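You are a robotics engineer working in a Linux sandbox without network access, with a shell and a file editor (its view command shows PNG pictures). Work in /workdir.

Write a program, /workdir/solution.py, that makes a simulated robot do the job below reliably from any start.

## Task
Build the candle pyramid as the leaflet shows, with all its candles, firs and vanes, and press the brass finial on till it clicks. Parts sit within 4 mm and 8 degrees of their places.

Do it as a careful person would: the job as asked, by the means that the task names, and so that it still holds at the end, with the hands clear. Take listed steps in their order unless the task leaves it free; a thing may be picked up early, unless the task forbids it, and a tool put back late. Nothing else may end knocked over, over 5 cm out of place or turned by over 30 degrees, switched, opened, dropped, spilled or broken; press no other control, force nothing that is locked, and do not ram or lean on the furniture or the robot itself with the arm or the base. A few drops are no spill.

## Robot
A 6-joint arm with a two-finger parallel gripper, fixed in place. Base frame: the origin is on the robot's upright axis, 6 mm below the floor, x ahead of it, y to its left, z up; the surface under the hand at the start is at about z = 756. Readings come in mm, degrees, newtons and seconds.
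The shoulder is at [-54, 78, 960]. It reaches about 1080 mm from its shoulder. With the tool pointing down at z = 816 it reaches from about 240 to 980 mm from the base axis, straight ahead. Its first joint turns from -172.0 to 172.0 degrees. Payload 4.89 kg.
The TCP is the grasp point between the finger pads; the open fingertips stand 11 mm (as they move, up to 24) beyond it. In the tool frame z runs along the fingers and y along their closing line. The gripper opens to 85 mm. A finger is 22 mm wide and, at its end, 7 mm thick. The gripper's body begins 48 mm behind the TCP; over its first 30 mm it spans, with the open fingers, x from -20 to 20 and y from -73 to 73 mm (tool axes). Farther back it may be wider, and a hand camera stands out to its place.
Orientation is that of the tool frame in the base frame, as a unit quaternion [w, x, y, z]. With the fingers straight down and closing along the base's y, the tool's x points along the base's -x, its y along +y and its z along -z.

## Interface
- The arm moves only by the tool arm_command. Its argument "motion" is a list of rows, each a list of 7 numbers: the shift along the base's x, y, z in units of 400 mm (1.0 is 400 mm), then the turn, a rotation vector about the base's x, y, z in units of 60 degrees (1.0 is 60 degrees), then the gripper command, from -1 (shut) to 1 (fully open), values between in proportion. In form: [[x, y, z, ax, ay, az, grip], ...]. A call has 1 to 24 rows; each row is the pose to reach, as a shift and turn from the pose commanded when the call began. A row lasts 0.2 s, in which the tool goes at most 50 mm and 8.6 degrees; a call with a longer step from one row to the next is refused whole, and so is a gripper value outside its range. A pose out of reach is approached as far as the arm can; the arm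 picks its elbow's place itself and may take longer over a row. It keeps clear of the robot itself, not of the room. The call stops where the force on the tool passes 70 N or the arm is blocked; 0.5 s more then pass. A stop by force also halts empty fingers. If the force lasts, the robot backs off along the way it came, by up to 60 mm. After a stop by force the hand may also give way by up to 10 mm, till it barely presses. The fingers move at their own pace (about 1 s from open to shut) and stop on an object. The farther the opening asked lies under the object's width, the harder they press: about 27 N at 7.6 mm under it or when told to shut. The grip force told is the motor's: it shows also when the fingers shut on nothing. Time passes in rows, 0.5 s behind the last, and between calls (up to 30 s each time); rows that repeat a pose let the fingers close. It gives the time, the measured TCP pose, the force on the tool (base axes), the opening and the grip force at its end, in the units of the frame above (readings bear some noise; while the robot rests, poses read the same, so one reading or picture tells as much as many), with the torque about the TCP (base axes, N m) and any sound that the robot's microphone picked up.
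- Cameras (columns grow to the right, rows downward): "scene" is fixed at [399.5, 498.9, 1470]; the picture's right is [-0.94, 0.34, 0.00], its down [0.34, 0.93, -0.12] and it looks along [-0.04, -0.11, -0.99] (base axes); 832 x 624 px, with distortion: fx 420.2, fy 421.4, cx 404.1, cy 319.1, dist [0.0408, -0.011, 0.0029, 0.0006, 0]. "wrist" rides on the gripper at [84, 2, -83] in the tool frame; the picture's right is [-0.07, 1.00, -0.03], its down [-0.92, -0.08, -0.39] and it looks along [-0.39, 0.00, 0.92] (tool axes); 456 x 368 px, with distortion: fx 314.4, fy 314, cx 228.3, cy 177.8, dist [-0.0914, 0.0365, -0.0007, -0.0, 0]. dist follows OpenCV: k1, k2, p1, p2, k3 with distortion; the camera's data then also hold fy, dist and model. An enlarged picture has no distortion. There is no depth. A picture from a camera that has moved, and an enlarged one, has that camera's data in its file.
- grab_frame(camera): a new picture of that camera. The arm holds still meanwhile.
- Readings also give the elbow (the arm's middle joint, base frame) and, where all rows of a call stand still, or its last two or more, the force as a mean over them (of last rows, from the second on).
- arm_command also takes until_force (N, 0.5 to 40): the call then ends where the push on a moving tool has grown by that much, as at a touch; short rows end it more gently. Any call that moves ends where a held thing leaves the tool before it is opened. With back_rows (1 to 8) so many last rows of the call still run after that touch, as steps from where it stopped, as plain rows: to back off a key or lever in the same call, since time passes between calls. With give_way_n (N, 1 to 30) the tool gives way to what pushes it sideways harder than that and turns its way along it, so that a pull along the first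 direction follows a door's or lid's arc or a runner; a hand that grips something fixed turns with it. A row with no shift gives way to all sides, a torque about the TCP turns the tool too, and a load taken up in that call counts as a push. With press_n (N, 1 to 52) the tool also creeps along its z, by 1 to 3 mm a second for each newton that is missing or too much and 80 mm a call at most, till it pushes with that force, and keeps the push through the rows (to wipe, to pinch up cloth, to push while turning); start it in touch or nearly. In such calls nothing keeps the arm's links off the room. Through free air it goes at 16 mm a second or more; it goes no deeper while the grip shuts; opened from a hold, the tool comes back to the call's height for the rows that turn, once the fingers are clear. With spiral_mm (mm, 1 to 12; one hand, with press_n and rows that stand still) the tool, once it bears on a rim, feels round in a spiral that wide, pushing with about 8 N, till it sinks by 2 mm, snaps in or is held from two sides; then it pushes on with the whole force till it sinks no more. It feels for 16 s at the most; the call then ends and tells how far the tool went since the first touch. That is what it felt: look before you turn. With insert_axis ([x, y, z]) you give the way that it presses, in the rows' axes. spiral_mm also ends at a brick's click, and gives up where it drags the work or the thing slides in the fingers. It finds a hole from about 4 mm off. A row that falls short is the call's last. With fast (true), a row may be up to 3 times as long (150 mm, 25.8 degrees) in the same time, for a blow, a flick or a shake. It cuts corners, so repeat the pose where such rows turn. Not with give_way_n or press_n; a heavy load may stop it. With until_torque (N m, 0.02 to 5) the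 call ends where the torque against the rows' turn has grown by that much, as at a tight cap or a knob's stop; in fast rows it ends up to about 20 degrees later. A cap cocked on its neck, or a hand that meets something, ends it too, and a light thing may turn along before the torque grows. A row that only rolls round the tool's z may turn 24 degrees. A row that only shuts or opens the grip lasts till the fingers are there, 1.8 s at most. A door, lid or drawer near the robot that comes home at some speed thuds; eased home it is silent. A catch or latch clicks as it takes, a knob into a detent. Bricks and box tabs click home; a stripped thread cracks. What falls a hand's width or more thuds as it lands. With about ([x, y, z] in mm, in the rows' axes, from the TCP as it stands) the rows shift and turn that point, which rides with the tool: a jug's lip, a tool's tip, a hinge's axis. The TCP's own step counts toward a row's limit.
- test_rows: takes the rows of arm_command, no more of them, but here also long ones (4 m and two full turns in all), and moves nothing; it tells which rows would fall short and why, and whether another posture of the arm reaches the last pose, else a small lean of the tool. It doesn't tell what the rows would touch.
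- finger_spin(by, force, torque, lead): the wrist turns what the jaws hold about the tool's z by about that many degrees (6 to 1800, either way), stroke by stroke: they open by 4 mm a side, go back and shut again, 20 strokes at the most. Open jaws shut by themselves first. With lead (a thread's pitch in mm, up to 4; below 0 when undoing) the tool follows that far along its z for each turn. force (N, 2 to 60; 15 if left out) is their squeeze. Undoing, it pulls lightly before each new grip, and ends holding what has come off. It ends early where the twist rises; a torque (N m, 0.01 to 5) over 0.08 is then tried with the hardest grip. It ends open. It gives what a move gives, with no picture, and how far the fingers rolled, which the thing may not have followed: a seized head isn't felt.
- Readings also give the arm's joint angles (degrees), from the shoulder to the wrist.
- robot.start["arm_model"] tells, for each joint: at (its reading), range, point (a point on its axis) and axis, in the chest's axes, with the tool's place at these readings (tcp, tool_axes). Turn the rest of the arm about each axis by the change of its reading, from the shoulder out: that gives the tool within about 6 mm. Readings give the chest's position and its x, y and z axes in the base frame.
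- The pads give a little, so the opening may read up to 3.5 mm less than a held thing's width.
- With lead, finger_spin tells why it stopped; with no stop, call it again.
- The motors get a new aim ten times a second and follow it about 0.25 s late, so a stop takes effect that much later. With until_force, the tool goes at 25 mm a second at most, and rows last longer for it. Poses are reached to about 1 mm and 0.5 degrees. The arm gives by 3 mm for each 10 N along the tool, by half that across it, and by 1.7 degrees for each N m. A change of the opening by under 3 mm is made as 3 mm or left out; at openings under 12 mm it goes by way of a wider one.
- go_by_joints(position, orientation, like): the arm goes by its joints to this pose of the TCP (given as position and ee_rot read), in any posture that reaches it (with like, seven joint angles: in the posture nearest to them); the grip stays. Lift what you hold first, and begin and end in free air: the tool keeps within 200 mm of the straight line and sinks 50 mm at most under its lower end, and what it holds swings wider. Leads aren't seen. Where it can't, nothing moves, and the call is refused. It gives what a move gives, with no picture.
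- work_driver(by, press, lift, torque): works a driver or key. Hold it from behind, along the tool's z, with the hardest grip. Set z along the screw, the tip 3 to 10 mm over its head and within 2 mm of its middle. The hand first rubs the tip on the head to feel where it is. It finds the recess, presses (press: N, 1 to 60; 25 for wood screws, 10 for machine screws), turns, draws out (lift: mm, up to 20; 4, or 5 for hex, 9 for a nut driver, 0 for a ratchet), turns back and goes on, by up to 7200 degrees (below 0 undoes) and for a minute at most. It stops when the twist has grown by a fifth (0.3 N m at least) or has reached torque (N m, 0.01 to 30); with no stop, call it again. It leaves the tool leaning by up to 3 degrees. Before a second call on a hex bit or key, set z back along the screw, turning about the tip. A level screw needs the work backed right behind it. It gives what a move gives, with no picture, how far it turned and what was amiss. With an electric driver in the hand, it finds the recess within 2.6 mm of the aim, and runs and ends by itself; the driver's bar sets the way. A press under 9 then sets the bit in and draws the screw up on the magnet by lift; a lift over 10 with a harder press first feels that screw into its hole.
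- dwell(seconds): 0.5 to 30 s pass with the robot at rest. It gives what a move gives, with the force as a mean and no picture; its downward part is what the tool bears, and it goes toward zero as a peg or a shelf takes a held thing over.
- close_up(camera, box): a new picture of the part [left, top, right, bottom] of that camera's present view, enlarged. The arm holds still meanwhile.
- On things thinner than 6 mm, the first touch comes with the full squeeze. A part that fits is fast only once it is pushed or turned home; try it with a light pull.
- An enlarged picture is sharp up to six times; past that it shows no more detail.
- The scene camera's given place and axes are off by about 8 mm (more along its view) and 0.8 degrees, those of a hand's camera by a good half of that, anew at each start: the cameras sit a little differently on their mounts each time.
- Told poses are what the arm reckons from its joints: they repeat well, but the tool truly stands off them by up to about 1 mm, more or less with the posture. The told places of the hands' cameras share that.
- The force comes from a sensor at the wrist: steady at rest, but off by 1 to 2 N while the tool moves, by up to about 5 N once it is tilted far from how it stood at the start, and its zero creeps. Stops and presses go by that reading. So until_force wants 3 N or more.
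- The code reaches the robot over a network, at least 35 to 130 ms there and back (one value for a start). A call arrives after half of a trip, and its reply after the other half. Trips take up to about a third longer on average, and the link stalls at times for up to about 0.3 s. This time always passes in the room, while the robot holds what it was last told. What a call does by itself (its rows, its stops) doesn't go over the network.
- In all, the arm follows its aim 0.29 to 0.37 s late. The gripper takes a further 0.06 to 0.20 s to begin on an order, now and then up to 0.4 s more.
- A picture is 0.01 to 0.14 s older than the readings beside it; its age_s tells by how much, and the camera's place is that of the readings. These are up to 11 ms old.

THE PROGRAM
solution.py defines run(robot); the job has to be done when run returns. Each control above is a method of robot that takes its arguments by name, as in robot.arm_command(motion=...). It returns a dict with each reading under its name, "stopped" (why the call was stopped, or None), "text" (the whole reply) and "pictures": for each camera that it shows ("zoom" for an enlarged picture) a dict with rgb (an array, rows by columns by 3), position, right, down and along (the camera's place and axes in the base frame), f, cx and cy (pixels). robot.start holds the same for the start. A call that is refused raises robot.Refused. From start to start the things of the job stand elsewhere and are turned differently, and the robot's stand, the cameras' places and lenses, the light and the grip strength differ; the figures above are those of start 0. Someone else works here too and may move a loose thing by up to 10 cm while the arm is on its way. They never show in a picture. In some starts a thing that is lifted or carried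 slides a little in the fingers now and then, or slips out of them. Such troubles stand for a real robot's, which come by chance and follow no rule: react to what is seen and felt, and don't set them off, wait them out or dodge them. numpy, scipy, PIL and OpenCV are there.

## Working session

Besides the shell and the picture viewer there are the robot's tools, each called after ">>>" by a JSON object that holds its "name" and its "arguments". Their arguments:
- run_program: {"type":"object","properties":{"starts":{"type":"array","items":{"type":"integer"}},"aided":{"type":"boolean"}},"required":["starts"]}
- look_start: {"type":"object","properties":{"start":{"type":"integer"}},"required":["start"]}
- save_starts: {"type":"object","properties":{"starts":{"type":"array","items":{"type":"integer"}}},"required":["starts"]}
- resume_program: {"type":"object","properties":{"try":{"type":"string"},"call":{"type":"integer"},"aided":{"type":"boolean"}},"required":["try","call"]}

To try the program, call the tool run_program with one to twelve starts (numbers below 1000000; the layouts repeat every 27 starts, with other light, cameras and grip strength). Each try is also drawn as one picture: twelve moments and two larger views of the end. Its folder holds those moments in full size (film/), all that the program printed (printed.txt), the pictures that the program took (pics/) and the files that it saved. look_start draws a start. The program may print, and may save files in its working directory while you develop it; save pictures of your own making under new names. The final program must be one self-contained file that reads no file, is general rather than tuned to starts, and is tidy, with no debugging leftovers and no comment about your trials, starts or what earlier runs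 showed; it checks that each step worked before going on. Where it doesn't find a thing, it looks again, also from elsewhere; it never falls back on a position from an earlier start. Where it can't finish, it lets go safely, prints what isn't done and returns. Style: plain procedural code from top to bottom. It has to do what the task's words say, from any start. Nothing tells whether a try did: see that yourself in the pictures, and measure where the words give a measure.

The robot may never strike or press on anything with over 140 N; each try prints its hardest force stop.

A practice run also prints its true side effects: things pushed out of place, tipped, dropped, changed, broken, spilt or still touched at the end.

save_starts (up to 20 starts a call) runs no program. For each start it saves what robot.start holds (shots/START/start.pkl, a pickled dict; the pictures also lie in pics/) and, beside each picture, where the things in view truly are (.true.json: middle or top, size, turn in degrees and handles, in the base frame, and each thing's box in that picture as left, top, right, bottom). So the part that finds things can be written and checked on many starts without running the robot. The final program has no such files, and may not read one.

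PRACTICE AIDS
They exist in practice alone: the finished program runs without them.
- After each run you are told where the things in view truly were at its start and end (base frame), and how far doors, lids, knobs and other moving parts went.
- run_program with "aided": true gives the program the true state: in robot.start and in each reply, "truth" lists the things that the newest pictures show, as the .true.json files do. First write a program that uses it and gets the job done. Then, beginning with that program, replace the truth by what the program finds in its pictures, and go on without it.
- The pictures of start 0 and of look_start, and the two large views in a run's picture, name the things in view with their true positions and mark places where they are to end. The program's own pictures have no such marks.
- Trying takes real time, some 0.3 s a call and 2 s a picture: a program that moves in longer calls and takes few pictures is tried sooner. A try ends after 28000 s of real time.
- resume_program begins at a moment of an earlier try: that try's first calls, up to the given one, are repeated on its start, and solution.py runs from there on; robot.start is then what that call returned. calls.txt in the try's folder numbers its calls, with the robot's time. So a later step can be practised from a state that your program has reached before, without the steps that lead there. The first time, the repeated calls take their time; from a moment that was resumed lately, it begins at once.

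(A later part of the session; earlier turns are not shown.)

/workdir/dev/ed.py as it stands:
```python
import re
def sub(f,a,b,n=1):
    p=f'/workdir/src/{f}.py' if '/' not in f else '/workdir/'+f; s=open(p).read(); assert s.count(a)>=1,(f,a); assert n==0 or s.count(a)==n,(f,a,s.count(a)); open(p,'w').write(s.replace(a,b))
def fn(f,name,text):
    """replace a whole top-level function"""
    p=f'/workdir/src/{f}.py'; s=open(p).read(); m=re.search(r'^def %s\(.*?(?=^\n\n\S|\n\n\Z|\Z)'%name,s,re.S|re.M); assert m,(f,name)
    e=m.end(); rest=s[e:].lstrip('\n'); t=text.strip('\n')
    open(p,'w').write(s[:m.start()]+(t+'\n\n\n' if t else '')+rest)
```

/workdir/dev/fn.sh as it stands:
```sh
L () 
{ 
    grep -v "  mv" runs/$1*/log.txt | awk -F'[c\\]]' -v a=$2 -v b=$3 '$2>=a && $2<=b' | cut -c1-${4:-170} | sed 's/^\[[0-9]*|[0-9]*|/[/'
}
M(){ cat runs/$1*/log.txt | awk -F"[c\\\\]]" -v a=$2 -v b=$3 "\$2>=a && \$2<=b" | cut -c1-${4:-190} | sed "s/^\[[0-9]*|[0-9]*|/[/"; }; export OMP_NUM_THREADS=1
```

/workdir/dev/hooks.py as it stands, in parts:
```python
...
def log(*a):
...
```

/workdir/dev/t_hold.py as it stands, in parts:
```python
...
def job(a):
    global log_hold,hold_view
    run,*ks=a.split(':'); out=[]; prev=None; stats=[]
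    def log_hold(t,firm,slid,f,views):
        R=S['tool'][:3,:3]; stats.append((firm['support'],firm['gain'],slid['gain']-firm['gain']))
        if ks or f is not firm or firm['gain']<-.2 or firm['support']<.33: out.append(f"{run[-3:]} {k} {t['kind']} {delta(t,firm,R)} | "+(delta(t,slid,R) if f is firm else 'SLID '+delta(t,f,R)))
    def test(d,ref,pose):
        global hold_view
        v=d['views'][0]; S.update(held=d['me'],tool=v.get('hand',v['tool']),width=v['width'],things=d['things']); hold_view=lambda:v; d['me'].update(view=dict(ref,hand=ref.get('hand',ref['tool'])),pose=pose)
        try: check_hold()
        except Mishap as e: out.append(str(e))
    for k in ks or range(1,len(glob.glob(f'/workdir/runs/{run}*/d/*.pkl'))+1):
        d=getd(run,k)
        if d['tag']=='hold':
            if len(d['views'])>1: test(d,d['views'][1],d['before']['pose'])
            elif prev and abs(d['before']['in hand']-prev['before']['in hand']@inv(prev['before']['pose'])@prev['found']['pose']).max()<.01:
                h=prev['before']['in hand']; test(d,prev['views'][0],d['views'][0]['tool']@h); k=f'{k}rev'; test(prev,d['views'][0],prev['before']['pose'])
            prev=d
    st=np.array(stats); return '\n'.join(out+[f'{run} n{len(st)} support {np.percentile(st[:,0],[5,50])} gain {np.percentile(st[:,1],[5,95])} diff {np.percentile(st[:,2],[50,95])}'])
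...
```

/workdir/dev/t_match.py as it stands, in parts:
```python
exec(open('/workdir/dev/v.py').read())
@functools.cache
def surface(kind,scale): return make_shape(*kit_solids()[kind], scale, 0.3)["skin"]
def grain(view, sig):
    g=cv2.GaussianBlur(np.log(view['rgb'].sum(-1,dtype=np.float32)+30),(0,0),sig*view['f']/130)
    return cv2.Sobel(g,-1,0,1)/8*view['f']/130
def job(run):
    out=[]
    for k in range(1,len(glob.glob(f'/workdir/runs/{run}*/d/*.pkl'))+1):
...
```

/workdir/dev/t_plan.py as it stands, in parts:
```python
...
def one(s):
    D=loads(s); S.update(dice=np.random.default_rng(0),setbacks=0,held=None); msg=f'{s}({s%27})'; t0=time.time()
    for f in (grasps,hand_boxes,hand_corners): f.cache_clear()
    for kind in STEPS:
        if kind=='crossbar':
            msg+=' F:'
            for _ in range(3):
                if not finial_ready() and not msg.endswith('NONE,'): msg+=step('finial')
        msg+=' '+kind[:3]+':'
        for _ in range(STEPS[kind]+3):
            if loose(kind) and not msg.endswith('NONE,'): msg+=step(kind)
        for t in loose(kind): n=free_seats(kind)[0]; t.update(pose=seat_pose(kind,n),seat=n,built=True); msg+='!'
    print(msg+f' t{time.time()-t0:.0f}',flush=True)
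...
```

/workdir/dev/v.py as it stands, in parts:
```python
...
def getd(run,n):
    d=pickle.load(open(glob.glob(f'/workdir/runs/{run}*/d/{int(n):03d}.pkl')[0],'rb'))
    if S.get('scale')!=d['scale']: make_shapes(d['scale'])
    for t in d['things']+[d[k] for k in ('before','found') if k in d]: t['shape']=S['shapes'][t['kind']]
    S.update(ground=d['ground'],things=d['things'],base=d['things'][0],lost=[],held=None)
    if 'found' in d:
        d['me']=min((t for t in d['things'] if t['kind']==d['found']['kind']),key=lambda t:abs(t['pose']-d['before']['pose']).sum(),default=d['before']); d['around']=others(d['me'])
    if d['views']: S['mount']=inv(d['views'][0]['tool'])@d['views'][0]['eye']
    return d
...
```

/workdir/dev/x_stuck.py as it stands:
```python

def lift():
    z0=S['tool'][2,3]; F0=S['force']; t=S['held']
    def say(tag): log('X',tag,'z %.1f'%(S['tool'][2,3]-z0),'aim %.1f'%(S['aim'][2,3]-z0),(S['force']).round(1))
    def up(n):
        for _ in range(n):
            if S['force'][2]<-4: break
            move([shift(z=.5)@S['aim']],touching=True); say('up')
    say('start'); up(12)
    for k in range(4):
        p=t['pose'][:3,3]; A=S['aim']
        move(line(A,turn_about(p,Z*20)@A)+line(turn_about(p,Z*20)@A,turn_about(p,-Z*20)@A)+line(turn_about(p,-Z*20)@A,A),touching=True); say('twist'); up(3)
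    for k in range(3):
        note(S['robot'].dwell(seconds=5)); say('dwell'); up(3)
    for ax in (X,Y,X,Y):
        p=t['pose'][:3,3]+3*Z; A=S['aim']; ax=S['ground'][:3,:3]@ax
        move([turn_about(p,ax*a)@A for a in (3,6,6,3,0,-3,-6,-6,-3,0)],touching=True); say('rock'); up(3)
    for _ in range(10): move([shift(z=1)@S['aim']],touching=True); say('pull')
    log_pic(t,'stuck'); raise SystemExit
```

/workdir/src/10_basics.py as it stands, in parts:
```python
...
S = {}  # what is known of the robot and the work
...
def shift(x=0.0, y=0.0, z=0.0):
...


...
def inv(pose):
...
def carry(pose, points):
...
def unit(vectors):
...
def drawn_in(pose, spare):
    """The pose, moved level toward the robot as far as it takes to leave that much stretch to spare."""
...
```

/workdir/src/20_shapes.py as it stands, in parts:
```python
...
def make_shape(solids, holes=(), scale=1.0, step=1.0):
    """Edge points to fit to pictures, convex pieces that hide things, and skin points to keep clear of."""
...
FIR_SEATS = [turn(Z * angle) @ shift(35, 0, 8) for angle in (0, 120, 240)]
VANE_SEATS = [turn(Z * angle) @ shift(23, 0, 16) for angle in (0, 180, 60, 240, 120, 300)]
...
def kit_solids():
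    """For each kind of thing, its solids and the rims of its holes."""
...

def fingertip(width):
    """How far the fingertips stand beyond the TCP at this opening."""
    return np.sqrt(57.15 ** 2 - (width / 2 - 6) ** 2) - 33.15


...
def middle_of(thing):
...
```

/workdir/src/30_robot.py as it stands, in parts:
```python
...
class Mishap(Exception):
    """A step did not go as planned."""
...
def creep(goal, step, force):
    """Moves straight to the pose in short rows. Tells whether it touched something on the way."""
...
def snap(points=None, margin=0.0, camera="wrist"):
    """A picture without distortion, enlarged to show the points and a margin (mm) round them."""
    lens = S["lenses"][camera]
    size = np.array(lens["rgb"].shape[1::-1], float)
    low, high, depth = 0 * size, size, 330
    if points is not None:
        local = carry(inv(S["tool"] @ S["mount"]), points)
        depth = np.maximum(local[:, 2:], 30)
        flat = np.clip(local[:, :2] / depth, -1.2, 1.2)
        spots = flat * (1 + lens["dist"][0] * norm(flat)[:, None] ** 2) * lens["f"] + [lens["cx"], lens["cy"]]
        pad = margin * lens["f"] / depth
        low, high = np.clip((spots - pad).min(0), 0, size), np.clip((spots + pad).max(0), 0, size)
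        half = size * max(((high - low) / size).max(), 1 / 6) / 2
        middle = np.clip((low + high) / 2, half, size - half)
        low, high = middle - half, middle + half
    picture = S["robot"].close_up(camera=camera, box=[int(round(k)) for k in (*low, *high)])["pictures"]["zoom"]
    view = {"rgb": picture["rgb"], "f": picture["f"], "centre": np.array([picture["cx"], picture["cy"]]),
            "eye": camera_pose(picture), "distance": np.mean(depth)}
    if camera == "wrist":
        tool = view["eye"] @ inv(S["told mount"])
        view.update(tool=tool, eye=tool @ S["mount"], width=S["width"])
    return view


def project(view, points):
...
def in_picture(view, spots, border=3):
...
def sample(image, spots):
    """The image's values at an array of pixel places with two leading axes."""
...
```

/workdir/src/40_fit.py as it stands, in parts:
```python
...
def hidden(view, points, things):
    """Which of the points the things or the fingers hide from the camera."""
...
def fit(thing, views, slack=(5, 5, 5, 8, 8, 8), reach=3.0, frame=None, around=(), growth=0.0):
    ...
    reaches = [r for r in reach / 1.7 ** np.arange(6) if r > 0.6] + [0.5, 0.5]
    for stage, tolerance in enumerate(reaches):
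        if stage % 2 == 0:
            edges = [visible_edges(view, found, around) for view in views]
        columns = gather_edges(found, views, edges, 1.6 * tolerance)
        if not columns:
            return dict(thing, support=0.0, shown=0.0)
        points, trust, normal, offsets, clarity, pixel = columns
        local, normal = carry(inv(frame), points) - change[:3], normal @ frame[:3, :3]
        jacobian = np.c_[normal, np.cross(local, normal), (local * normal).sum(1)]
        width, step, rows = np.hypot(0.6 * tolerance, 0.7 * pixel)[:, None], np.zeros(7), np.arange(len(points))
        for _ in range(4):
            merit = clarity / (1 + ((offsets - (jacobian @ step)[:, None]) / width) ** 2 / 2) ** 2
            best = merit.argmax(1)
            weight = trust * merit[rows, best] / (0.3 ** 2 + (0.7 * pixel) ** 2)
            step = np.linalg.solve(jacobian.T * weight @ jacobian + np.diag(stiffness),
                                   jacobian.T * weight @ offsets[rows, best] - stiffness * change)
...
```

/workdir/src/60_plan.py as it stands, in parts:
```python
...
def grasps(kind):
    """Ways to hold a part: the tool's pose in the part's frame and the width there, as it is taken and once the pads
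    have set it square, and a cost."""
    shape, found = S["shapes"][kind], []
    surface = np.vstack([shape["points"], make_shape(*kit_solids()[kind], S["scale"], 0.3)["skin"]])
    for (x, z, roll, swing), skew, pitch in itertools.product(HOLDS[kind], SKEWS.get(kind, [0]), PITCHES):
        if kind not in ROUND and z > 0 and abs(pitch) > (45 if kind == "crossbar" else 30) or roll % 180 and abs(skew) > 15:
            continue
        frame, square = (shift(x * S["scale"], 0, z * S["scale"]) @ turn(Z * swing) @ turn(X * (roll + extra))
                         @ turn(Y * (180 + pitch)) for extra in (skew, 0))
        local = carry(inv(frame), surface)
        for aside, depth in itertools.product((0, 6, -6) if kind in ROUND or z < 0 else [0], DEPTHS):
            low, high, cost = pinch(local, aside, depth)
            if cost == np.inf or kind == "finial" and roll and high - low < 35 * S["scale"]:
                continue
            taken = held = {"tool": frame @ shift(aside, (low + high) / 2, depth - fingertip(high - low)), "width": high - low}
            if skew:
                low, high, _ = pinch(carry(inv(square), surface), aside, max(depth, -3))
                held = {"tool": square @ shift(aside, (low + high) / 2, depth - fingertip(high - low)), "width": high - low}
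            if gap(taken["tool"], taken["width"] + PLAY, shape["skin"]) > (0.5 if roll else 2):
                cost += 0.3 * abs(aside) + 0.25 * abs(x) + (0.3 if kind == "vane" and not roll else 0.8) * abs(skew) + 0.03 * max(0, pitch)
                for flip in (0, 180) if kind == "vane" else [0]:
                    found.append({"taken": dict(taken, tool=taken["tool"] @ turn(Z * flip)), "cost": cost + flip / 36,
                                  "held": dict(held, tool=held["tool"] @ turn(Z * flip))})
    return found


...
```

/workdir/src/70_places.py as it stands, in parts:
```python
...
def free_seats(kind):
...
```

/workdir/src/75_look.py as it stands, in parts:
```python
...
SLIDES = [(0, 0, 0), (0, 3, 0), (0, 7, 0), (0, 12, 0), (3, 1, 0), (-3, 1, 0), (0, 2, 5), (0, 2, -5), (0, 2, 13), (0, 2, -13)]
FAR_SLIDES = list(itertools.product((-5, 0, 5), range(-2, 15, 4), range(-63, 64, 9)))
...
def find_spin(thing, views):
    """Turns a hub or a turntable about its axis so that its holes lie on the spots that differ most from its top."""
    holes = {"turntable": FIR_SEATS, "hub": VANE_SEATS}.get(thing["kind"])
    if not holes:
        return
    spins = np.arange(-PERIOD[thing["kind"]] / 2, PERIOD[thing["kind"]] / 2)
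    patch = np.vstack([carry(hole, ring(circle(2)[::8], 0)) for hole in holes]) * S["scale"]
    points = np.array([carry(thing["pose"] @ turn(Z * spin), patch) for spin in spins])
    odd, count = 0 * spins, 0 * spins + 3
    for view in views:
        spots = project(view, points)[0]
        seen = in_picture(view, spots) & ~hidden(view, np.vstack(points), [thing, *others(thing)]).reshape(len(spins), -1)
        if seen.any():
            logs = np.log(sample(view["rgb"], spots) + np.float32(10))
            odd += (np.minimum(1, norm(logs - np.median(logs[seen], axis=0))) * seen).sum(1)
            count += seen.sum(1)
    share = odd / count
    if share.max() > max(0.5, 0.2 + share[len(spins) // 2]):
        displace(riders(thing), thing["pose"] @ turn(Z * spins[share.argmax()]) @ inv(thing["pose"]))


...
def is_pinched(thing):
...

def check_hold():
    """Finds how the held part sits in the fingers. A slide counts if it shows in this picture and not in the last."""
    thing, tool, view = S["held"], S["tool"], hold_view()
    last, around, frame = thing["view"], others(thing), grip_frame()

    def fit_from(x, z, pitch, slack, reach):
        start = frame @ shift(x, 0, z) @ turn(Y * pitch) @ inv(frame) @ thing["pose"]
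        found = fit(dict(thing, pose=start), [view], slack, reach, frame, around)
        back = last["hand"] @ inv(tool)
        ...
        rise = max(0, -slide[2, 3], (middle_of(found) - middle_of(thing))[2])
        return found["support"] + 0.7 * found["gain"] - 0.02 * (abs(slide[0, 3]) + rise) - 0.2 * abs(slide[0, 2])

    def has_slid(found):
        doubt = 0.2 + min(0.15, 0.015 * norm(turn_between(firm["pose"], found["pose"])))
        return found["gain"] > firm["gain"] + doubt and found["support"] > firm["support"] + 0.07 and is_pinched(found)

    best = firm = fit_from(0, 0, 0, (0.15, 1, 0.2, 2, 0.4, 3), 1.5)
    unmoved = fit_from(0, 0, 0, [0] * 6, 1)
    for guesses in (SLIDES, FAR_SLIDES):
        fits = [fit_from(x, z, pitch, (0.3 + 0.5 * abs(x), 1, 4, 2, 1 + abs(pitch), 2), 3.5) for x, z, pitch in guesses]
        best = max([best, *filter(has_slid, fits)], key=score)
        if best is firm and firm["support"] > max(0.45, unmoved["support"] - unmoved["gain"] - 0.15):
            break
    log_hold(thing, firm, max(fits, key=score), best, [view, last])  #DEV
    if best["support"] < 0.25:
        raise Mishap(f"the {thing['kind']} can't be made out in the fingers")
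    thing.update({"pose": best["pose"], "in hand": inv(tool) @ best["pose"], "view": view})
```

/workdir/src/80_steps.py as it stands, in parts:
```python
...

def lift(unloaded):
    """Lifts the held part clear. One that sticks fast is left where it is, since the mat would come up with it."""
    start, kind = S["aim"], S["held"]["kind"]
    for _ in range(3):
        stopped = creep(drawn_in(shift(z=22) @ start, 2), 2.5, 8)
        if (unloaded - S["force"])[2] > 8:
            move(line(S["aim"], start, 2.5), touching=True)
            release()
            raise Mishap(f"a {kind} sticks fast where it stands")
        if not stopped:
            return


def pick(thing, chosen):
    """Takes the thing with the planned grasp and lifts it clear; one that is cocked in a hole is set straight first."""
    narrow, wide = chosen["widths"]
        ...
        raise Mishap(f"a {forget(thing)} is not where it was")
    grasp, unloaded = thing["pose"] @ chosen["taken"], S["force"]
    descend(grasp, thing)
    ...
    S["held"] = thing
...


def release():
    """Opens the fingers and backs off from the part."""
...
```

```bash
cd /workdir && . dev/fn.sh; cat > /tmp/e7.py <<'P'
exec(open('/workdir/dev/ed.py').read())
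fn('80_steps','lift','''def lift():
    """Lifts the held part clear. One that sticks fast is left where it is, since the mat would come up with it."""
    goal, kind = drawn_in(shift(z=22) @ S["aim"], 2), S["held"]["kind"]
    if all(creep(goal, 2.5, 8) for _ in range(4)):
        release()
        raise Mishap(f"a {kind} sticks fast where it stands")
''')
sub('80_steps','grasp, unloaded = thing["pose"] @ chosen["taken"], S["force"]','grasp = thing["pose"] @ chosen["taken"]')
sub('80_steps','    lift(unloaded)\n','    lift()\n')
sub('75_look','''its axis so that its holes lie on the spots that differ most from its top."""
    holes = {"turntable": FIR_SEATS, "hub": VANE_SEATS}.get(thing["kind"])
''','''its axis so that its free holes lie on the spots that differ most from its top."""
    kind, seats = {"turntable": ("fir", FIR_SEATS), "hub": ("vane", VANE_SEATS)}.get(thing["kind"], (None, []))
    holes = [seat for number, seat in enumerate(seats) if number in free_seats(kind)]
''')
sub('75_look','''def check_hold():''','''def grain_match(thing, view, last):
    """How well the wood grain on the held part agrees between two pictures if it has not moved, up to 1."""
    points = carry(thing["pose"], surface(thing["kind"]))
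    spots = project(view, points)[0], project(last, carry(last["hand"] @ inv(view["hand"]), points))[0]
    seen = in_picture(view, spots[0]) & in_picture(last, spots[1]) & ~hidden(view, points, [thing])
    if seen.sum() < 50:
        return 0.0
    grains = []
    for picture, places, play in zip((view, last), spots, (np.arange(-0.6, 0.7, 0.2), [0])):
        zoom = picture["f"] / picture["distance"]
        logs = cv2.GaussianBlur(np.log(picture["rgb"].sum(-1, dtype=np.float32) + 30), (0, 0), 0.4 * zoom)
        grain = np.tanh(6 * zoom * sample(cv2.Sobel(logs, -1, 0, 1), places[seen] + np.outer(play, [0, zoom])[:, None]))
        grains.append(unit(grain - grain.mean(1, keepdims=True)))
    return (grains[0] @ grains[1][0]).max()


def check_hold():''')
sub('75_look','''        return found["gain"] > firm["gain"] + doubt and found["support"] > firm["support"] + 0.07 and is_pinched(found)
''','''        return (found["gain"] > firm["gain"] + doubt and found["support"] > firm["support"] + 0.07
                and found["shown"] > 15 and (middle_of(found) - middle_of(thing))[2] < 2 and is_pinched(found))
''')
sub('75_look','''    unmoved = fit_from(0, 0, 0, [0] * 6, 1)
    for guesses in (SLIDES, FAR_SLIDES):
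''','''    if firm["shown"] < 15:
        return
    unmoved, fits = fit_from(0, 0, 0, [0] * 6, 1), [firm]
    for guesses in () if thing["kind"] == "vane" and grain_match(thing, view, last) > 0.55 else (SLIDES, FAR_SLIDES):
''')
sub('60_plan','''    shape, found = S["shapes"][kind], []
    surface = np.vstack([shape["points"], make_shape(*kit_solids()[kind], S["scale"], 0.3)["skin"]])
''','''    shape, found = S["shapes"][kind], []
    points = np.vstack([shape["points"], surface(kind)])
''')
sub('60_plan','carry(inv(frame), surface)','carry(inv(frame), points)')
sub('60_plan','carry(inv(square), surface)','carry(inv(square), points)')
sub('20_shapes','''def fingertip(width):''','''@functools.cache
def surface(kind):
    """Points close together all over a part."""
    return make_shape(*kit_solids()[kind], S["scale"], 0.3)["skin"]


def fingertip(width):''')
P
python3 /tmp/e7.py; sed -i 's/for f in (grasps,hand_boxes,hand_corners)/for f in (grasps,surface,hand_boxes,hand_corners)/' dev/lib.py dev/t_plan.py; sed -i "s/if S.get('scale')!=d\['scale'\]: make_shapes(d\['scale'\])/if S.get('scale')!=d['scale']: make_shapes(d['scale']); [f.cache_clear() for f in (grasps,surface,hand_boxes,hand_corners)]/" dev/v.py
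sed -i "s/        if d\['tag'\]=='hold':/        if d['tag']=='hold' and (len(d['views'])>1 or run<'017'):/" dev/t_hold.py
python3 dev/t_hold.py 017_start180 015_start139 015_start136 019_start193 019_start197 019_start199 019_start209 019_start214 2>&1 | cut -c1-170
```

```text
multiprocessing.pool.RemoteTraceback: 
"""
Traceback (most recent call last):
  File "/workdir/dev/t_hold.py", line 20, in job
    h=prev['before']['in hand']; test(d,prev['views'][0],d['views'][0]['tool']@h); k=f'{k}rev'; test(prev,d['views'][0],prev['before']['pose'])
                                 ~~~~^^^^^^^^^^^^^^^^^^^^^^^^^^^^^^^^^^^^^^^^^^^^
  File "/workdir/dev/t_hold.py", line 13, in test
    try: check_hold()
         ~~~~~~~~~~^^
  File "/workdir/src/75_look.py", line 230, in check_hold
    for guesses in () if thing["kind"] == "vane" and grain_match(thing, view, last) > 0.55 else (SLIDES, FAR_SLIDES):
                                                     ~~~~~~~~~~~^^^^^^^^^^^^^^^^^^^
  File "/workdir/src/75_look.py", line 191, in grain_match
    spots = project(view, points)[0], project(last, carry(last["hand"] @ inv(view["hand"]), points))[0]
                                                                             ~~~~^^^^^^^^
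KeyError: 'hand'
"""

The above exception was the direct cause of the following exception:

Traceback (most recent call last):
  File "/workdir/dev/t_hold.py", line 23, in <module>
    print('\n'.join(pmap(job,sys.argv[1:])))
                    ~~~~^^^^^^^^^^^^^^^^^^
  File "<string>", line 19, in pmap
KeyError: 'hand'
```

```bash
cd /workdir && . dev/fn.sh; M 019_start197 648 666 200; echo; M 019_start189 498 512 200; L 019_start189 513 550; echo;  L 019_start189 615 645; echo; L 019_start214 212 226
```

```text
[c652] #96 fit hub 2 d[-0.3   0.17 -0.25] r[ 0.   0.1 -0. ] s0.81 m0.81 n109 tilt0.1 z151.7
[c652] #97 fit hub 2 d[ 0. -0.  0.] r[-0.  0.  0.] s0.81 m0.81 n109 tilt0.1 z151.7
[c652] seated hub [-0.4   0.41 -0.74] tilt 0.3 yaw 60.0
[c652] ===== vane
[c656] #98 fit vane 1 d[0.22 0.17 0.42] r[-0.3 -0.4  0.1] s0.65 m0.65 n50 tilt42.8 z3.9
[c656] plan vane [-306. -179.    1.] cost 81 w 10.0 lean 32 seat None tip [14.2 -4.5  4.9]
[c659] #99 fit vane 1 d[0.01 0.48 0.01] r[-0.1  0.   0.1] s0.63 m0.63 n50 tilt42.8 z3.9
[c660]   mv {'until_force': 6} [252.2 261.1 804.5] e [ 0.6 -0.   0.4] F [ 1.9 -1.  -0.2] T [0.13, 0.27, -0.2] w 16.8  
[c661]   mv {'until_force': 5} [246.8 254.1 790.6] e [ 0.7 -0.5  0. ] F [ 1.7 -1.1  0.2] T [0.14, 0.23, -0.17] w 16.8  
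[c662]   mv  [245.  253.9 793.1] e [-1.3 -0.5  2.5] F [-0.34 -2.88  7.61] T [0.09, 0.24, -0.17] w 0.0 stopped in row 3: the held thing left the tool; the commande {'stopped in row 3': 'the h
[c662] PRINT Setback: the fingers did not close on the vane as they should.
[c664] ===== vane

[c501] #75 fit finial 2 d[-1.   -0.05  0.85] r[-2.8 -0.2 -0.2] s0.77 m0.67 n102 tilt89.7 z1.1
[c501] plan finial [ 174. -180.    1.] cost 41 w 16.9 lean 50 seat None tip [-3.7  1.   9.3]
[c504] #76 fit finial 1 d[ 0.19  0.01 -0.  ] r[-0.   0.  -0.1] s0.74 m0.83 n52 tilt89.7 z1.1
[c505]   mv {'until_force': 6} [672.3 180.6 799.7] e [-0.3  0.7  0.1] F [1.7 0.5 0.5] T [-0.07, 0.2, 0.05] w 23.7  
[c506]   mv {'until_force': 5} [671.3 180.9 783.4] e [-0.2 -0.3 -0.3] F [0.9 0.5 0.7] T [-0.1, 0.14, 0.0] w 23.7  
[c509]   mv {'until_force': 8} [671.4 181.  806.1] e [-0.1 -0.1  0.5] F [ 1.5 -0.1 -0.5] T [0.02, 0.11, 0.08] w 16.8  
[c510] #77 hold d[-0.11 -0.2  -0.08] r[-0.1  0.  -0. ] s0.67 g0.18 | slid d[-0.23 -0.23  0.03] r[ 0.2 -0.1  0. ] s0.67 g0.20 
[c511]   mv  [709.6 247.7 828.4] e [-18.1 -50.2   0.3] F [ 1.7  0.8 -0.3] T [-0.03, 0.15, 0.05] w 7.1 stopped in row 11: the held thing left the tool; the command {'stopped in row 11': 'the h
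[c511] PRINT Setback: a finial slipped out of the fingers.
[c513] ===== finial
[c527] #78 fit finial 2 d[-0.71  6.24 -8.92] r[-8.5  1.5  0.6] s0.49 m0.82 n80 tilt10.8 z7.6
[c527] #79 search finial [(array([90., -2., 24.]), 0.49)]
[c533] #80 fit finial 2 d[  5.77  -6.43 -11.52] r[ 7.4 -3.   2.4] s0.50 m0.67 n16 tilt3.6 z-4.9
[c533] PRINT Setback: the finial can't be taken where it is.
[c535] ===== finial
[c541] #81 fit finial 2 d[3.84 3.51 6.37] r[  3.5 -10.2   6.7] s0.61 m0.64 n54 tilt7.3 z2.0
[c541] plan finial [100.  -3.  19.] cost 61 w 16.9 lean 15 seat None tip [ 7.4 -2.  17.7]
[c544] #82 fit finial 1 d[0. 0. 0.] r[0. 0. 0.] s0.00 m0.00 n0 tilt7.3 z2.0
[c547] PRINT Setback: the fingers did not close on the finial as they should.
[c549] ===== crossbar

[c616] ===== finial
[c622] #92 fit finial 2 d[  0.64   7.22 -10.88] r[177.2 -12.8  12. ] s0.78 m0.15 n43 tilt166.5 z16.6
[c622] PRINT Setback: the finial can't be taken where it is.
[c624] ===== finial
[c630] #93 fit finial 2 d[-1.01 -0.5  -2.11] r[-168.    20.2   13.9] s0.87 m0.01 n34 tilt8.8 z-20.9
[c630] PRINT Setback: a finial is not where it was.
[c632] ===== hub
[c642] #94 search finial [(array([  62., -120.,    8.]), 0.77)]

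[c215] #27 fit candle 2 d[-0.26  0.38 -0.6 ] r[ 0.2 -0.1 -0.3] s0.87 m0.87 n99 tilt0.1 z17.4
[c215] seated candle [ 0.09  0.07 -0.66] tilt 0.1 yaw 29.7
[c215] ===== turntable
[c221] #28 fit turntable 2 d[-0.12  0.2   0.12] r[0.6 0.  0. ] s0.88 m0.88 n104 tilt0.1 z0.1
[c221] #29 fit turntable 2 d[ 0. -0.  0.] r[ 0.  0. -0.] s0.88 m0.88 n104 tilt0.1 z0.1
[c221] plan turntable [-129. -120.   16.] cost 4 w 19.9 lean 0 seat 0 tip [ 0.   0.  10.8]
[c224] #30 fit turntable 1 d[ 1.4  -0.42 -0.  ] r[-0. -0.  0.] s0.03 m0.02 n52 tilt0.1 z0.1
[c224] PRINT Setback: a turntable is not where it was.
[c226] ===== turntable
```

```bash
cd /workdir && . dev/fn.sh; python3 dev/t_hold.py 017_start180 019_start193 019_start197 019_start199 019_start209 019_start214 2>&1 | cut -c1-170;  python3 dev/v.py 019_start197 4 440 98 99 019_start214 29:0 30 019_start189 78 79:0 79:2 81 93
```

```text
180 23 candle d[0.2 0.1 0.1] r[-0.2  0.6  0.1] s0.43 g-0.23 | SLID d[-0.3  0.1  2.3] r[-0.1  0.1  0. ] s0.79 g0.44
180 76 finial d[-0.5 -0.7 -0.4] r[ 1.6  0.  -0.8] s0.23 g-0.11 | SLID d[-0.2 -0.1 -1.2] r[-0.  51.4  0.1] s0.78 g0.68
180 91 crossbar d[0.1 0.8 0.1] r[-0.7 -0.7 -0.1] s0.57 g-0.11 | SLID d[0.9 0.1 2.3] r[ 0.4  0.6 -0. ] s0.76 g0.36
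180 111 vane d[-0.  -0.2 -0. ] r[ 0.2 -0.   0. ] s0.17 g-0.36 | SLID d[-0.1 -0.2  4.2] r[0.7 2.8 0.3] s0.57 g0.45
180 119 vane d[0.1 0.3 0.3] r[0.  0.2 0. ] s0.34 g-0.12 | SLID d[0.5 0.4 1.8] r[0.5 2.7 0.2] s0.58 g0.32
180 126 vane d[ 0.2 -1.9  0.2] r[0.6 0.1 2.2] s0.32 g-0.14 | SLID d[-1.5 -2.1  5.6] r[0.  2.7 2.1] s0.47 g0.30
180 159 finial d[ 0.6 -0.4  0.5] r[ 0.2 -0.  -0.2] s0.38 g0.16 | SLID d[ 0.1 -0.   1.5] r[ 0.6 36.  -0.9] s0.84 g0.68
017_start180 n54 support [0.33 0.64] gain [-0.13  0.17] diff [0.03 0.57]
193 68 pillar d[-0.3 -0.  -0.3] r[ 0.2 -0.1 -0.4] s0.61 g-0.07 | SLID d[-0.2 -0.  -0.8] r[ 0.2 -0.  -0. ] s0.69 g0.14
193 129 vane d[ 0.1 -0.5  0.3] r[-0.8  0.3  0.6] s0.41 g-0.05 | SLID d[-0.8 -0.   2.3] r[-0.7  0.7  0.4] s0.61 g0.19
193 147 vane d[-0.   0.  -0.1] r[ 0.9 -0.   0.5] s0.40 g-0.11 | SLID d[-0.7 -0.4 -0.4] r[ 2.2 -0.   1.8] s0.53 g0.14
193 169 vane d[-0.   0.1 -0.1] r[-0.  -0.   0.2] s0.32 g0.04 | d[-0.   0.1 -0.1] r[-0.  -0.   0.2] s0.32 g0.04
193 187 vane d[ 0.  -0.6  0. ] r[-0.8 -0.   1.1] s0.23 g-0.01 | d[ 0.  -0.6  0. ] r[-0.8 -0.   1.1] s0.23 g-0.01
the vane can't be made out in the fingers
019_start193 n55 support [0.38 0.62] gain [-0.12  0.2 ] diff [0.   0.22]
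197 24 candle d[ 0.  -0.1  0.1] r[ 0.8 -0.1 -0. ] s0.23 g-0.44 | SLID d[0.9 1.4 4.7] r[-1.4  7.3 -0.3] s0.46 g0.46
019_start197 n54 support [0.46 0.67] gain [-0.09  0.11] diff [0.01 0.13]
199 9 candle d[-0.4 -0.3 -0.5] r[-0.  -0.4  1.1] s0.56 g-0.09 | SLID d[-0.9 -0.3 -0.3] r[-0.   0.1  0. ] s0.69 g0.26
199 65 pillar d[0.6 0.5 0.1] r[-0.3  0.7  0. ] s0.38 g-0.10 | SLID d[0.1 0.5 2.3] r[-0.2  0.2 -0. ] s0.59 g0.31
199 171 vane d[ 0.1 -0.3  0.3] r[0.1 0.3 0.5] s0.38 g-0.18 | SLID d[-0.7 -0.2  2.8] r[0.1 2.1 0.4] s0.57 g0.18
019_start199 n53 support [0.44 0.67] gain [-0.1   0.18] diff [0.02 0.21]
209 124 vane d[-0.   0.4 -0. ] r[ 0.1  0.  -0.2] s0.33 g-0.11 | SLID d[-1.  -0.8  0.4] r[-0.5 -0.9  1. ] s0.49 g0.14
019_start209 n43 support [0.44 0.71] gain [-0.11  0.23] diff [0.03 0.13]
019_start214 n52 support [0.43 0.68] gain [-0.04  0.17] diff [0.01 0.1 ]
```

View /workdir/dev/a.png

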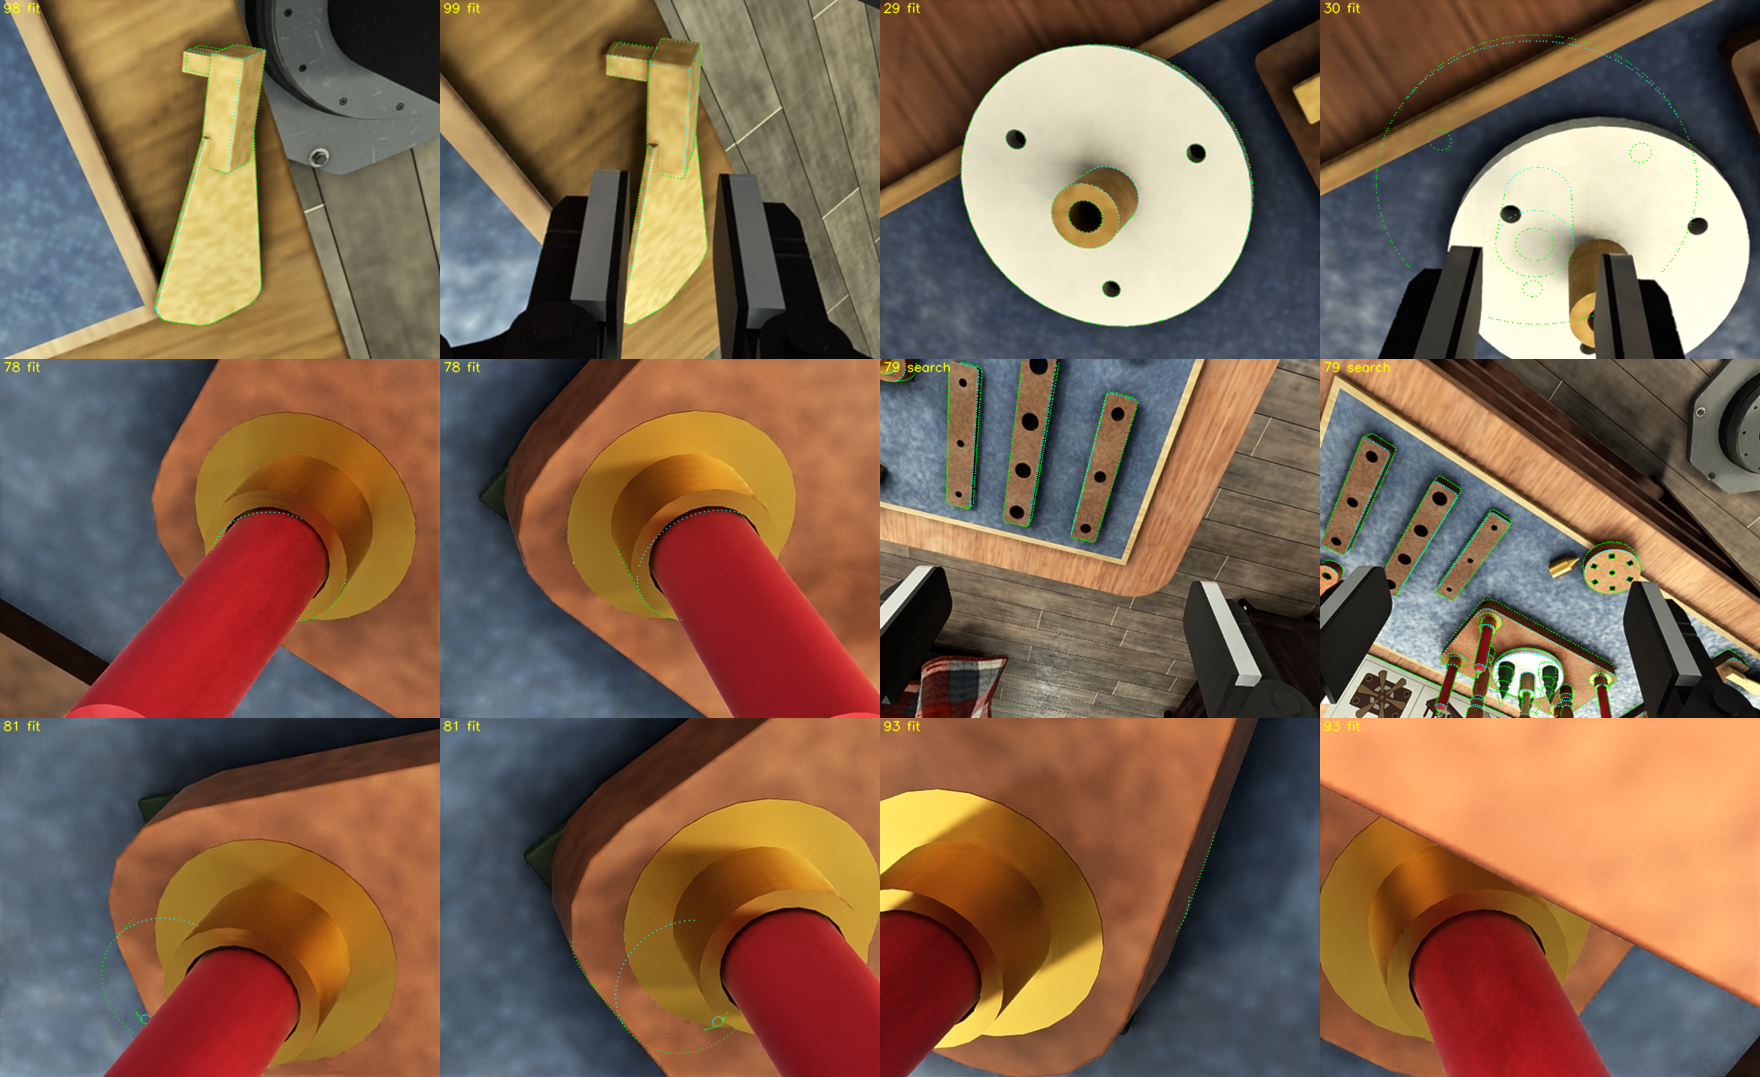

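```bash
cd /workdir && . dev/fn.sh; M 019_start199 500 508 200; L 019_start199 509 560; L 019_start199 615 665;  M 019_start199 834 835 150; M 019_start193 880 884 150; sed -n '507,508p' runs/019_start199/calls.txt; ls runs/019_start199/pics | wc -l
```

```text
[c500] #73 fit finial 2 d[ 1.21  1.77 -1.86] r[3.3 2.7 6.9] s0.83 m1.39 n101 tilt89.8 z1.1
[c500] plan finial [ 284. -170.    1.] cost 26 w 34.2 lean 1 seat None tip [ 0.   0.  17.1]
[c503] #74 fit finial 1 d[0.49 0.27 0.02] r[0.  0.  0.2] s0.80 m1.34 n53 tilt89.8 z1.1
[c504]   mv {'until_force': 6} [783.3 374.1 796. ] e [-0.2  0.3 -0.1] F [-1.1  0.5  0.1] T [-0.08, -0.15, 0.0] w 41.1  
[c505]   mv {'until_force': 5} [783.3 373.6 779.7] e [-0.2 -0.2 -0.4] F [-1.3 -0.2 -0.4] T [0.04, -0.18, 0.0] w 41.1  
[c506] PRINT Setback: the fingers did not close on the finial as they should.
[c508] ===== finial
[c514] #75 fit finial 2 d[-0.86  0.64 -0.47] r[-0.8  1.1  0. ] s0.80 m1.34 n104 tilt89.6 z0.6
[c514] plan finial [ 284. -169.    1.] cost 56 w 17.1 lean 22 seat None tip [-2.   0.5  8.6]
[c517] #76 fit finial 1 d[-0.53 -0.12  0.01] r[-0.  -0.  -0.3] s0.77 m1.28 n51 tilt89.6 z0.6
[c523] #77 hold d[ 0.    0.11 -0.05] r[ 0.1  0.1 -0.2] s0.86 g0.24 | slid d[ 0.26  0.12 -0.4 ] r[ 0.1  0.2 -0.2] s0.88 g0.26 
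[c525] #78 hold d[0.14 0.15 0.16] r[ 0.1  0.1 -0.1] s0.86 g0.08 | slid d[-0.02  0.15  0.43] r[ 0.   0.3 -0.2] s0.86 g0.12 
[c533] #79 fit finial 2 d[-0.03 -0.56 -0.53] r[-2.2  1.8  0.1] s0.83 m1.38 n103 tilt89.8 z8.3
[c533] ===== finial
[c539] #80 fit finial 2 d[-0.7  -0.6   0.22] r[-0.8  0.6 -0.1] s0.87 m1.45 n101 tilt89.7 z8.5
[c539] plan finial [-136. -106.    8.] cost 40 w 17.1 lean 50 seat None tip [-3.7  1.   9.5]
[c542] #81 fit finial 1 d[0.39 0.48 0.  ] r[ 0.  0. -0.] s0.01 m0.00 n53 tilt89.7 z8.5
[c542] PRINT Setback: a finial is not where it was.
[c544] ===== crossbar
[c558] #82 fit finial 2 d[-3.14  2.68 -3.68] r[ -9.7 -21.8  14.2] s0.42 m0.69 n104 tilt34.0 z0.9
[c558] #83 search finial [(array([-173.,  -52.,   15.]), 0.45)]
[c621] #92 fit crossbar 2 d[-0.48  0.36 -0.2 ] r[ 0.1 -0.1  0. ] s0.74 m0.74 n103 tilt0.3 z118.1
[c621] seated crossbar [0.49 0.1  0.25] tilt 0.3 yaw -0.2
[c621] ===== finial
[c627] #93 fit finial 2 d[-0.93  3.13 -4.91] r[-13.    6.3  -8.8] s0.32 m0.53 n105 tilt37.1 z-3.7
[c627] PRINT Setback: a finial is not where it was.
[c629] ===== finial
[c639] #94 search finial [(array([-174.,  -48.,    8.]), 0.89)]
[c646] #95 fit finial 2 d[-0.37  0.37  0.04] r[ 1.  -1.6  0.8] s0.79 m1.31 n101 tilt91.5 z9.3
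[c646] plan finial [-174.  -48.    8.] cost 33 w 17.1 lean 22 seat None tip [0.3 0.1 7.8]
[c649] #96 fit finial 1 d[-0.2  -0.18 -0.01] r[-0.  -0.   0.2] s0.78 m1.31 n51 tilt91.5 z9.3
[c655] #97 hold d[ 0.1  -0.63  0.08] r[-0.1 -0.1  0.5] s0.76 g0.00 | slid d[ 0.19 -0.68 -0.02] r[ 0.  -0.2  0.2] s0.81 g0.07 
[c657] #98 hold d[-0.07  0.32 -0.05] r[ 0.1 -0.  -0.2] s0.83 g0.08 | slid d[-0.27  0.33  0.19] r[ 0.  -0.2 -0.2] s0.84 g0.11 
[c665] #99 fit finial 2 d[ 0.94 -1.41 -0.07] r[-1.9 -1.3 -0.1] s0.77 m1.29 n102 tilt89.7 z8.3
[c665] ===== finial
[c834] #131 hold d[-0.04  0.28 -0.21] r[-1.  -0.2  0.1] s0.58 g0.10 | slid d[ 0.43  0.25 -0.93] r[-0.8 -0.3  0.2] s0.60 g0.15 
[c835]   mv  [292.1 499.4 925.9] e [-107.5  -37.8  -29.5] F [-1.2 -0.5 -0.2] T [0.05, -0.13, 0.01] w 2.0 stopped in row 5: the held thing le
[c835] PRINT Setback: a vane slipped out of the fingers.
[c880]   mv {'until_force': 8} [404.1 445.4 814.2] e [ 0.  -0.  -0.7] F [-0.7  1.2  1.2] T [-0.06, -0.07, -0.04] w 11.1  
[c881] #138 hold d[-0.05 -0.05 -0.15] r[-1.  -0.2 -0.8] s0.52 g0.02 | slid d[ 0.11 -0.45 -0.67] r[-1.1 -0.9 -0.3] s0.54 g0.03 
[c884]   mv  [603.7 622.2 990.3] e [-0.2  0.1 -0.2] F [-1.2  0.2  1.6] T [0.02, -0.17, 0.04] w 2.1 stopped in row 4: the held thing left the
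[c884] PRINT Setback: a vane slipped out of the fingers.
507 719.3 s arm_command
508 720.8 s arm_command
682
```

```bash
cd /workdir && . dev/fn.sh; python3 dev/v.py 019_start199 4 400 74 81 82 93 ; M 019_start193 882 903 170; cat dev/t_search.py | head -30; cat dev/t_cal.py | head -20
```

```text
[c884]   mv  [603.7 622.2 990.3] e [-0.2  0.1 -0.2] F [-1.2  0.2  1.6] T [0.02, -0.17, 0.04] w 2.1 stopped in row 4: the held thing left the tool; the commande 
[c884] PRINT Setback: a vane slipped out of the fingers.
[c886] ===== vane
[c896] #139 search vane [(array([180.,  84.,  11.]), 0.52)]
[c902] #140 fit vane 2 d[0.37 0.24 0.07] r[-0.3 -0.4  0.2] s0.74 m0.74 n101 tilt73.0 z6.5
[c902] plan push vane gain 4 length 18 lean 8 [-0.68 -0.74  0.  ]
exec(open('/workdir/dev/lib.py').read()); exec(open('dev/dims.py').read())
def one(s):
    D=loadc(s); t=time.time(); assert find_base(D['mat'],D['P'],D['V'],D['B']); find_furniture(D['V'])
    search(STEPS,D['V'],(-450,-250),(450,330)); t=time.time()-t
    pickle.dump(dict(S),open(f'cache/s{s}.pkl','wb')); msg=''; errs=[]
    for tr in truths(D):
        k=NAMES.get(tr['name'])
        if k is None: continue
        e=min([(norm((middle_of(a)-tr['centre']-(Z*3.3 if k=='candle' else 0))),a['merit']) for a in S['things'] if a['kind']==k]+[(999,0)]); errs.append(e[0])
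        if e[0]>2.2: msg+=f" {k}:{e[0]:.0f}(m{e[1]:.2f},t{tr['tilt']})"
    L=S['things'][1]; lp=inv(S['ground'])@L['pose']
    low=sorted((round(float(a['merit']),2),a['kind']) for a in S['things'][1:])[:2]
    return f"{s} t{t:.0f} med {np.median(errs):.1f} miss {[k for k in [*RACKS,*STEPS] if missing(k)]} {low}{msg}"
print('\n'.join(pmap(one,[int(a) for a in sys.argv[1:]] or range(108,135))))
exec(open('/workdir/dev/lib.py').read())
def one(s):
    D=load(s); t=time.time(); P=calibrate(D['V']+D['B']); D['P']=P; D['S']=dict(S)
    pickle.dump(D,open(f'cache/c{s}.pkl','wb'))
    d=inv(S['told mount'])@S['mount']; L=carry(inv(D['mat']),P); L[:,2]=P[:,2]
    m=np.maximum(abs(L[:,0])-335,abs(L[:,1])-155); b=np.maximum(abs(L[:,0]-12)-110,abs(L[:,1]-42)-65)
    zs=[np.median(L[k,2]) for k in ((m>15)&(L[:,1]<150),(m<-25)&(b>20),b<-15)]
    return f"{s} {d[:3,3]} {turn_between(np.eye(4),d)} n={len(P)} mat {zs[1]:.1f} table {zs[0]-zs[1]:.1f} base {zs[2]-zs[1]:.1f} t={time.time()-t:.0f}"
print('\n'.join(pmap(one,range(108,135))))
```

View /workdir/dev/a.png

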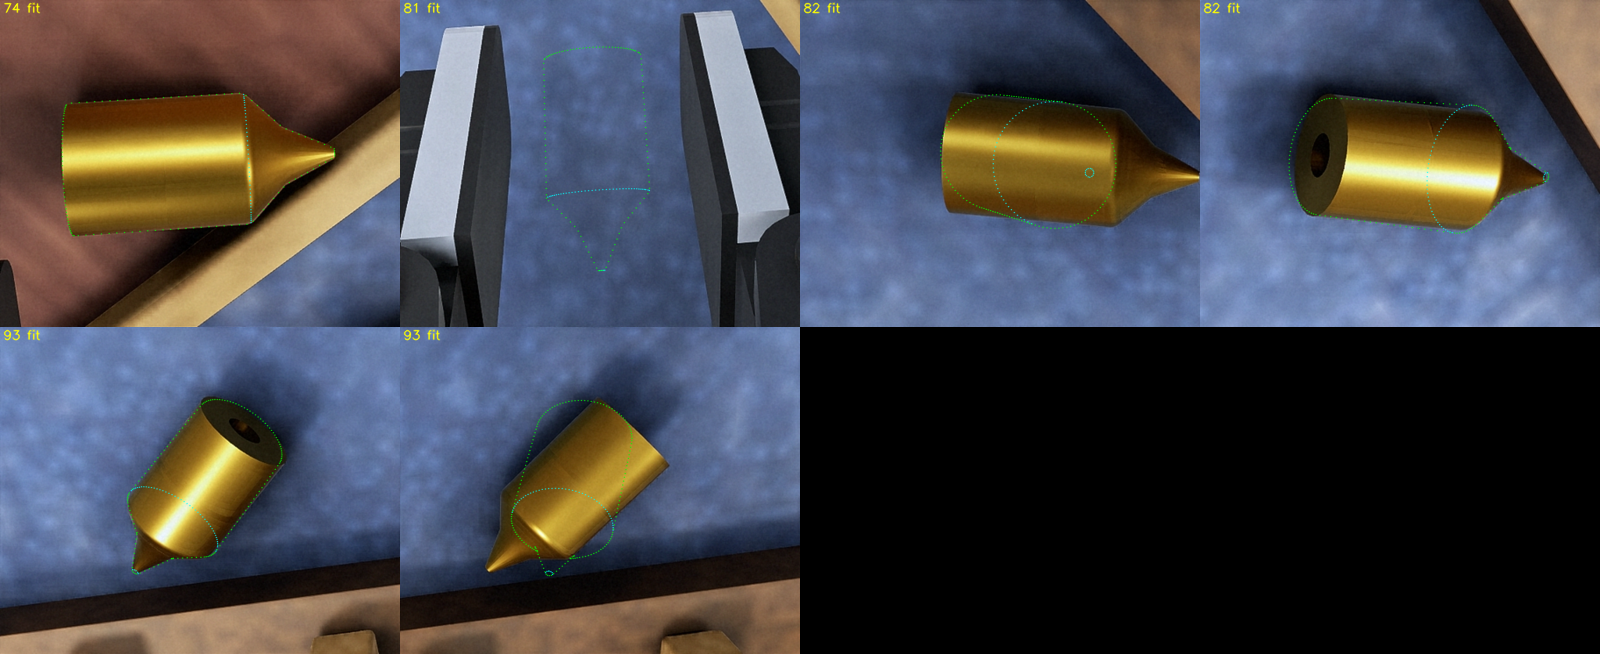

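```bash
cd /workdir && . dev/fn.sh; sed -i "s/mem('load');/mem('load'); S['held']=None;/" dev/t_mem.py; python3 dev/t_mem.py 115 | tr '\n' ';'; echo; ls runs/019_start196/pics | tr '\n' ' ' | sed 's/[0-9]*_[a-z]*.json//g'; cat runs/019_start196/calls.txt | tr '\n' ';' | sed 's/arm_command/a/g; s/close_up/c/g'; ls -la --time-style=full-iso runs/019_start196 runs/019_start196/pics/052_zoom.png runs/019_start196/pics/000_scene.png | cut -c24-; ls -la --time-style=full-iso runs/019_start19[347]/st/4*.pkl | head -0; cat runs/012_start113/printed.txt | tail -3
```

```text
import 95868 kB 95868 kB 0s;load 111416 kB 111416 kB 0s;cal 142368 kB 168684 kB 8s;base 299580 kB 307656 kB 10s;furn 309224 kB 452676 kB 17s;search 309872 kB 556240 kB 27s;candle 262348 kB 309792 kB 27s;turntable 262352 kB 262352 kB 27s;fir 262352 kB 262352 kB 27s;shaft 262544 kB 262544 kB 28s;pillar 263272 kB 263272 kB 28s;crossbar 266496 kB 266496 kB 31s;hub 266728 kB 266728 kB 31s;vane 269952 kB 269952 kB 32s;finial 270736 kB 270736 kB 32s;
 000_scene.png  000_wrist.png  001_zoom.png  004_zoom.png  006_zoom.png  008_zoom.png  011_zoom.png  013_zoom.png  016_zoom.png  018_zoom.png  020_zoom.png  023_zoom.png  025_zoom.png  028_zoom.png  030_zoom.png  032_zoom.png  035_zoom.png  037_zoom.png  039_zoom.png  042_zoom.png  044_zoom.png  047_zoom.png  049_zoom.png  052_zoom.png 1 0.1 s c;2 5.6 s a;3 5.7 s c;4 7.7 s a;5 7.8 s c;6 10.0 s a;7 10.1 s c;8 12.2 s a;9 12.3 s c;10 13.9 s a;11 14.0 s c;12 17.9 s a;13 17.9 s c;14 19.4 s a;15 19.5 s c;16 21.6 s a;17 21.8 s c;18 23.9 s a;19 23.9 s c;20 26.0 s a;21 26.1 s c;22 30.0 s a;23 30.0 s c;24 32.1 s a;25 32.2 s c;26 34.3 s a;27 34.3 s c;28 36.6 s a;29 36.7 s c;30 39.0 s a;31 39.1 s c;32 41.4 s a;33 41.4 s c;34 44.3 s a;35 44.4 s c;36 47.5 s a;37 47.6 s c;38 50.5 s a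;39 50.6 s c;40 53.5 s a;41 53.5 s c;42 55.8 s a;43 55.9 s c;t 870317 1970-01-01 00:00:00.000000000 +0000 runs/019_start196/pics/000_scene.png
t 295098 1970-01-01 00:00:00.000000000 +0000 runs/019_start196/pics/052_zoom.png



nt    4096 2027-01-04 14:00:29.910310545 +0000 .
nt    4096 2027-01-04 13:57:05.762301935 +0000 ..
nt     866 1970-01-01 00:00:00.000000000 +0000 calls.txt
nt    4096 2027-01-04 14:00:29.446310526 +0000 film
nt 1726776 1970-01-01 00:00:00.000000000 +0000 film.png
nt    4096 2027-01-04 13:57:21.222461577 +0000 pics
nt       0 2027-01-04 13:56:27.969947458 +0000 printed.txt
nt  101143 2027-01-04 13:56:27.673487876 +0000 solution.py
  File "solution.py", line 1335, in best_turn
    raise Mishap(f"the {thing['kind']} sits too badly in the fingers to be placed")
<run_path>.Mishap: the vane sits too badly in the fingers to be placed
```

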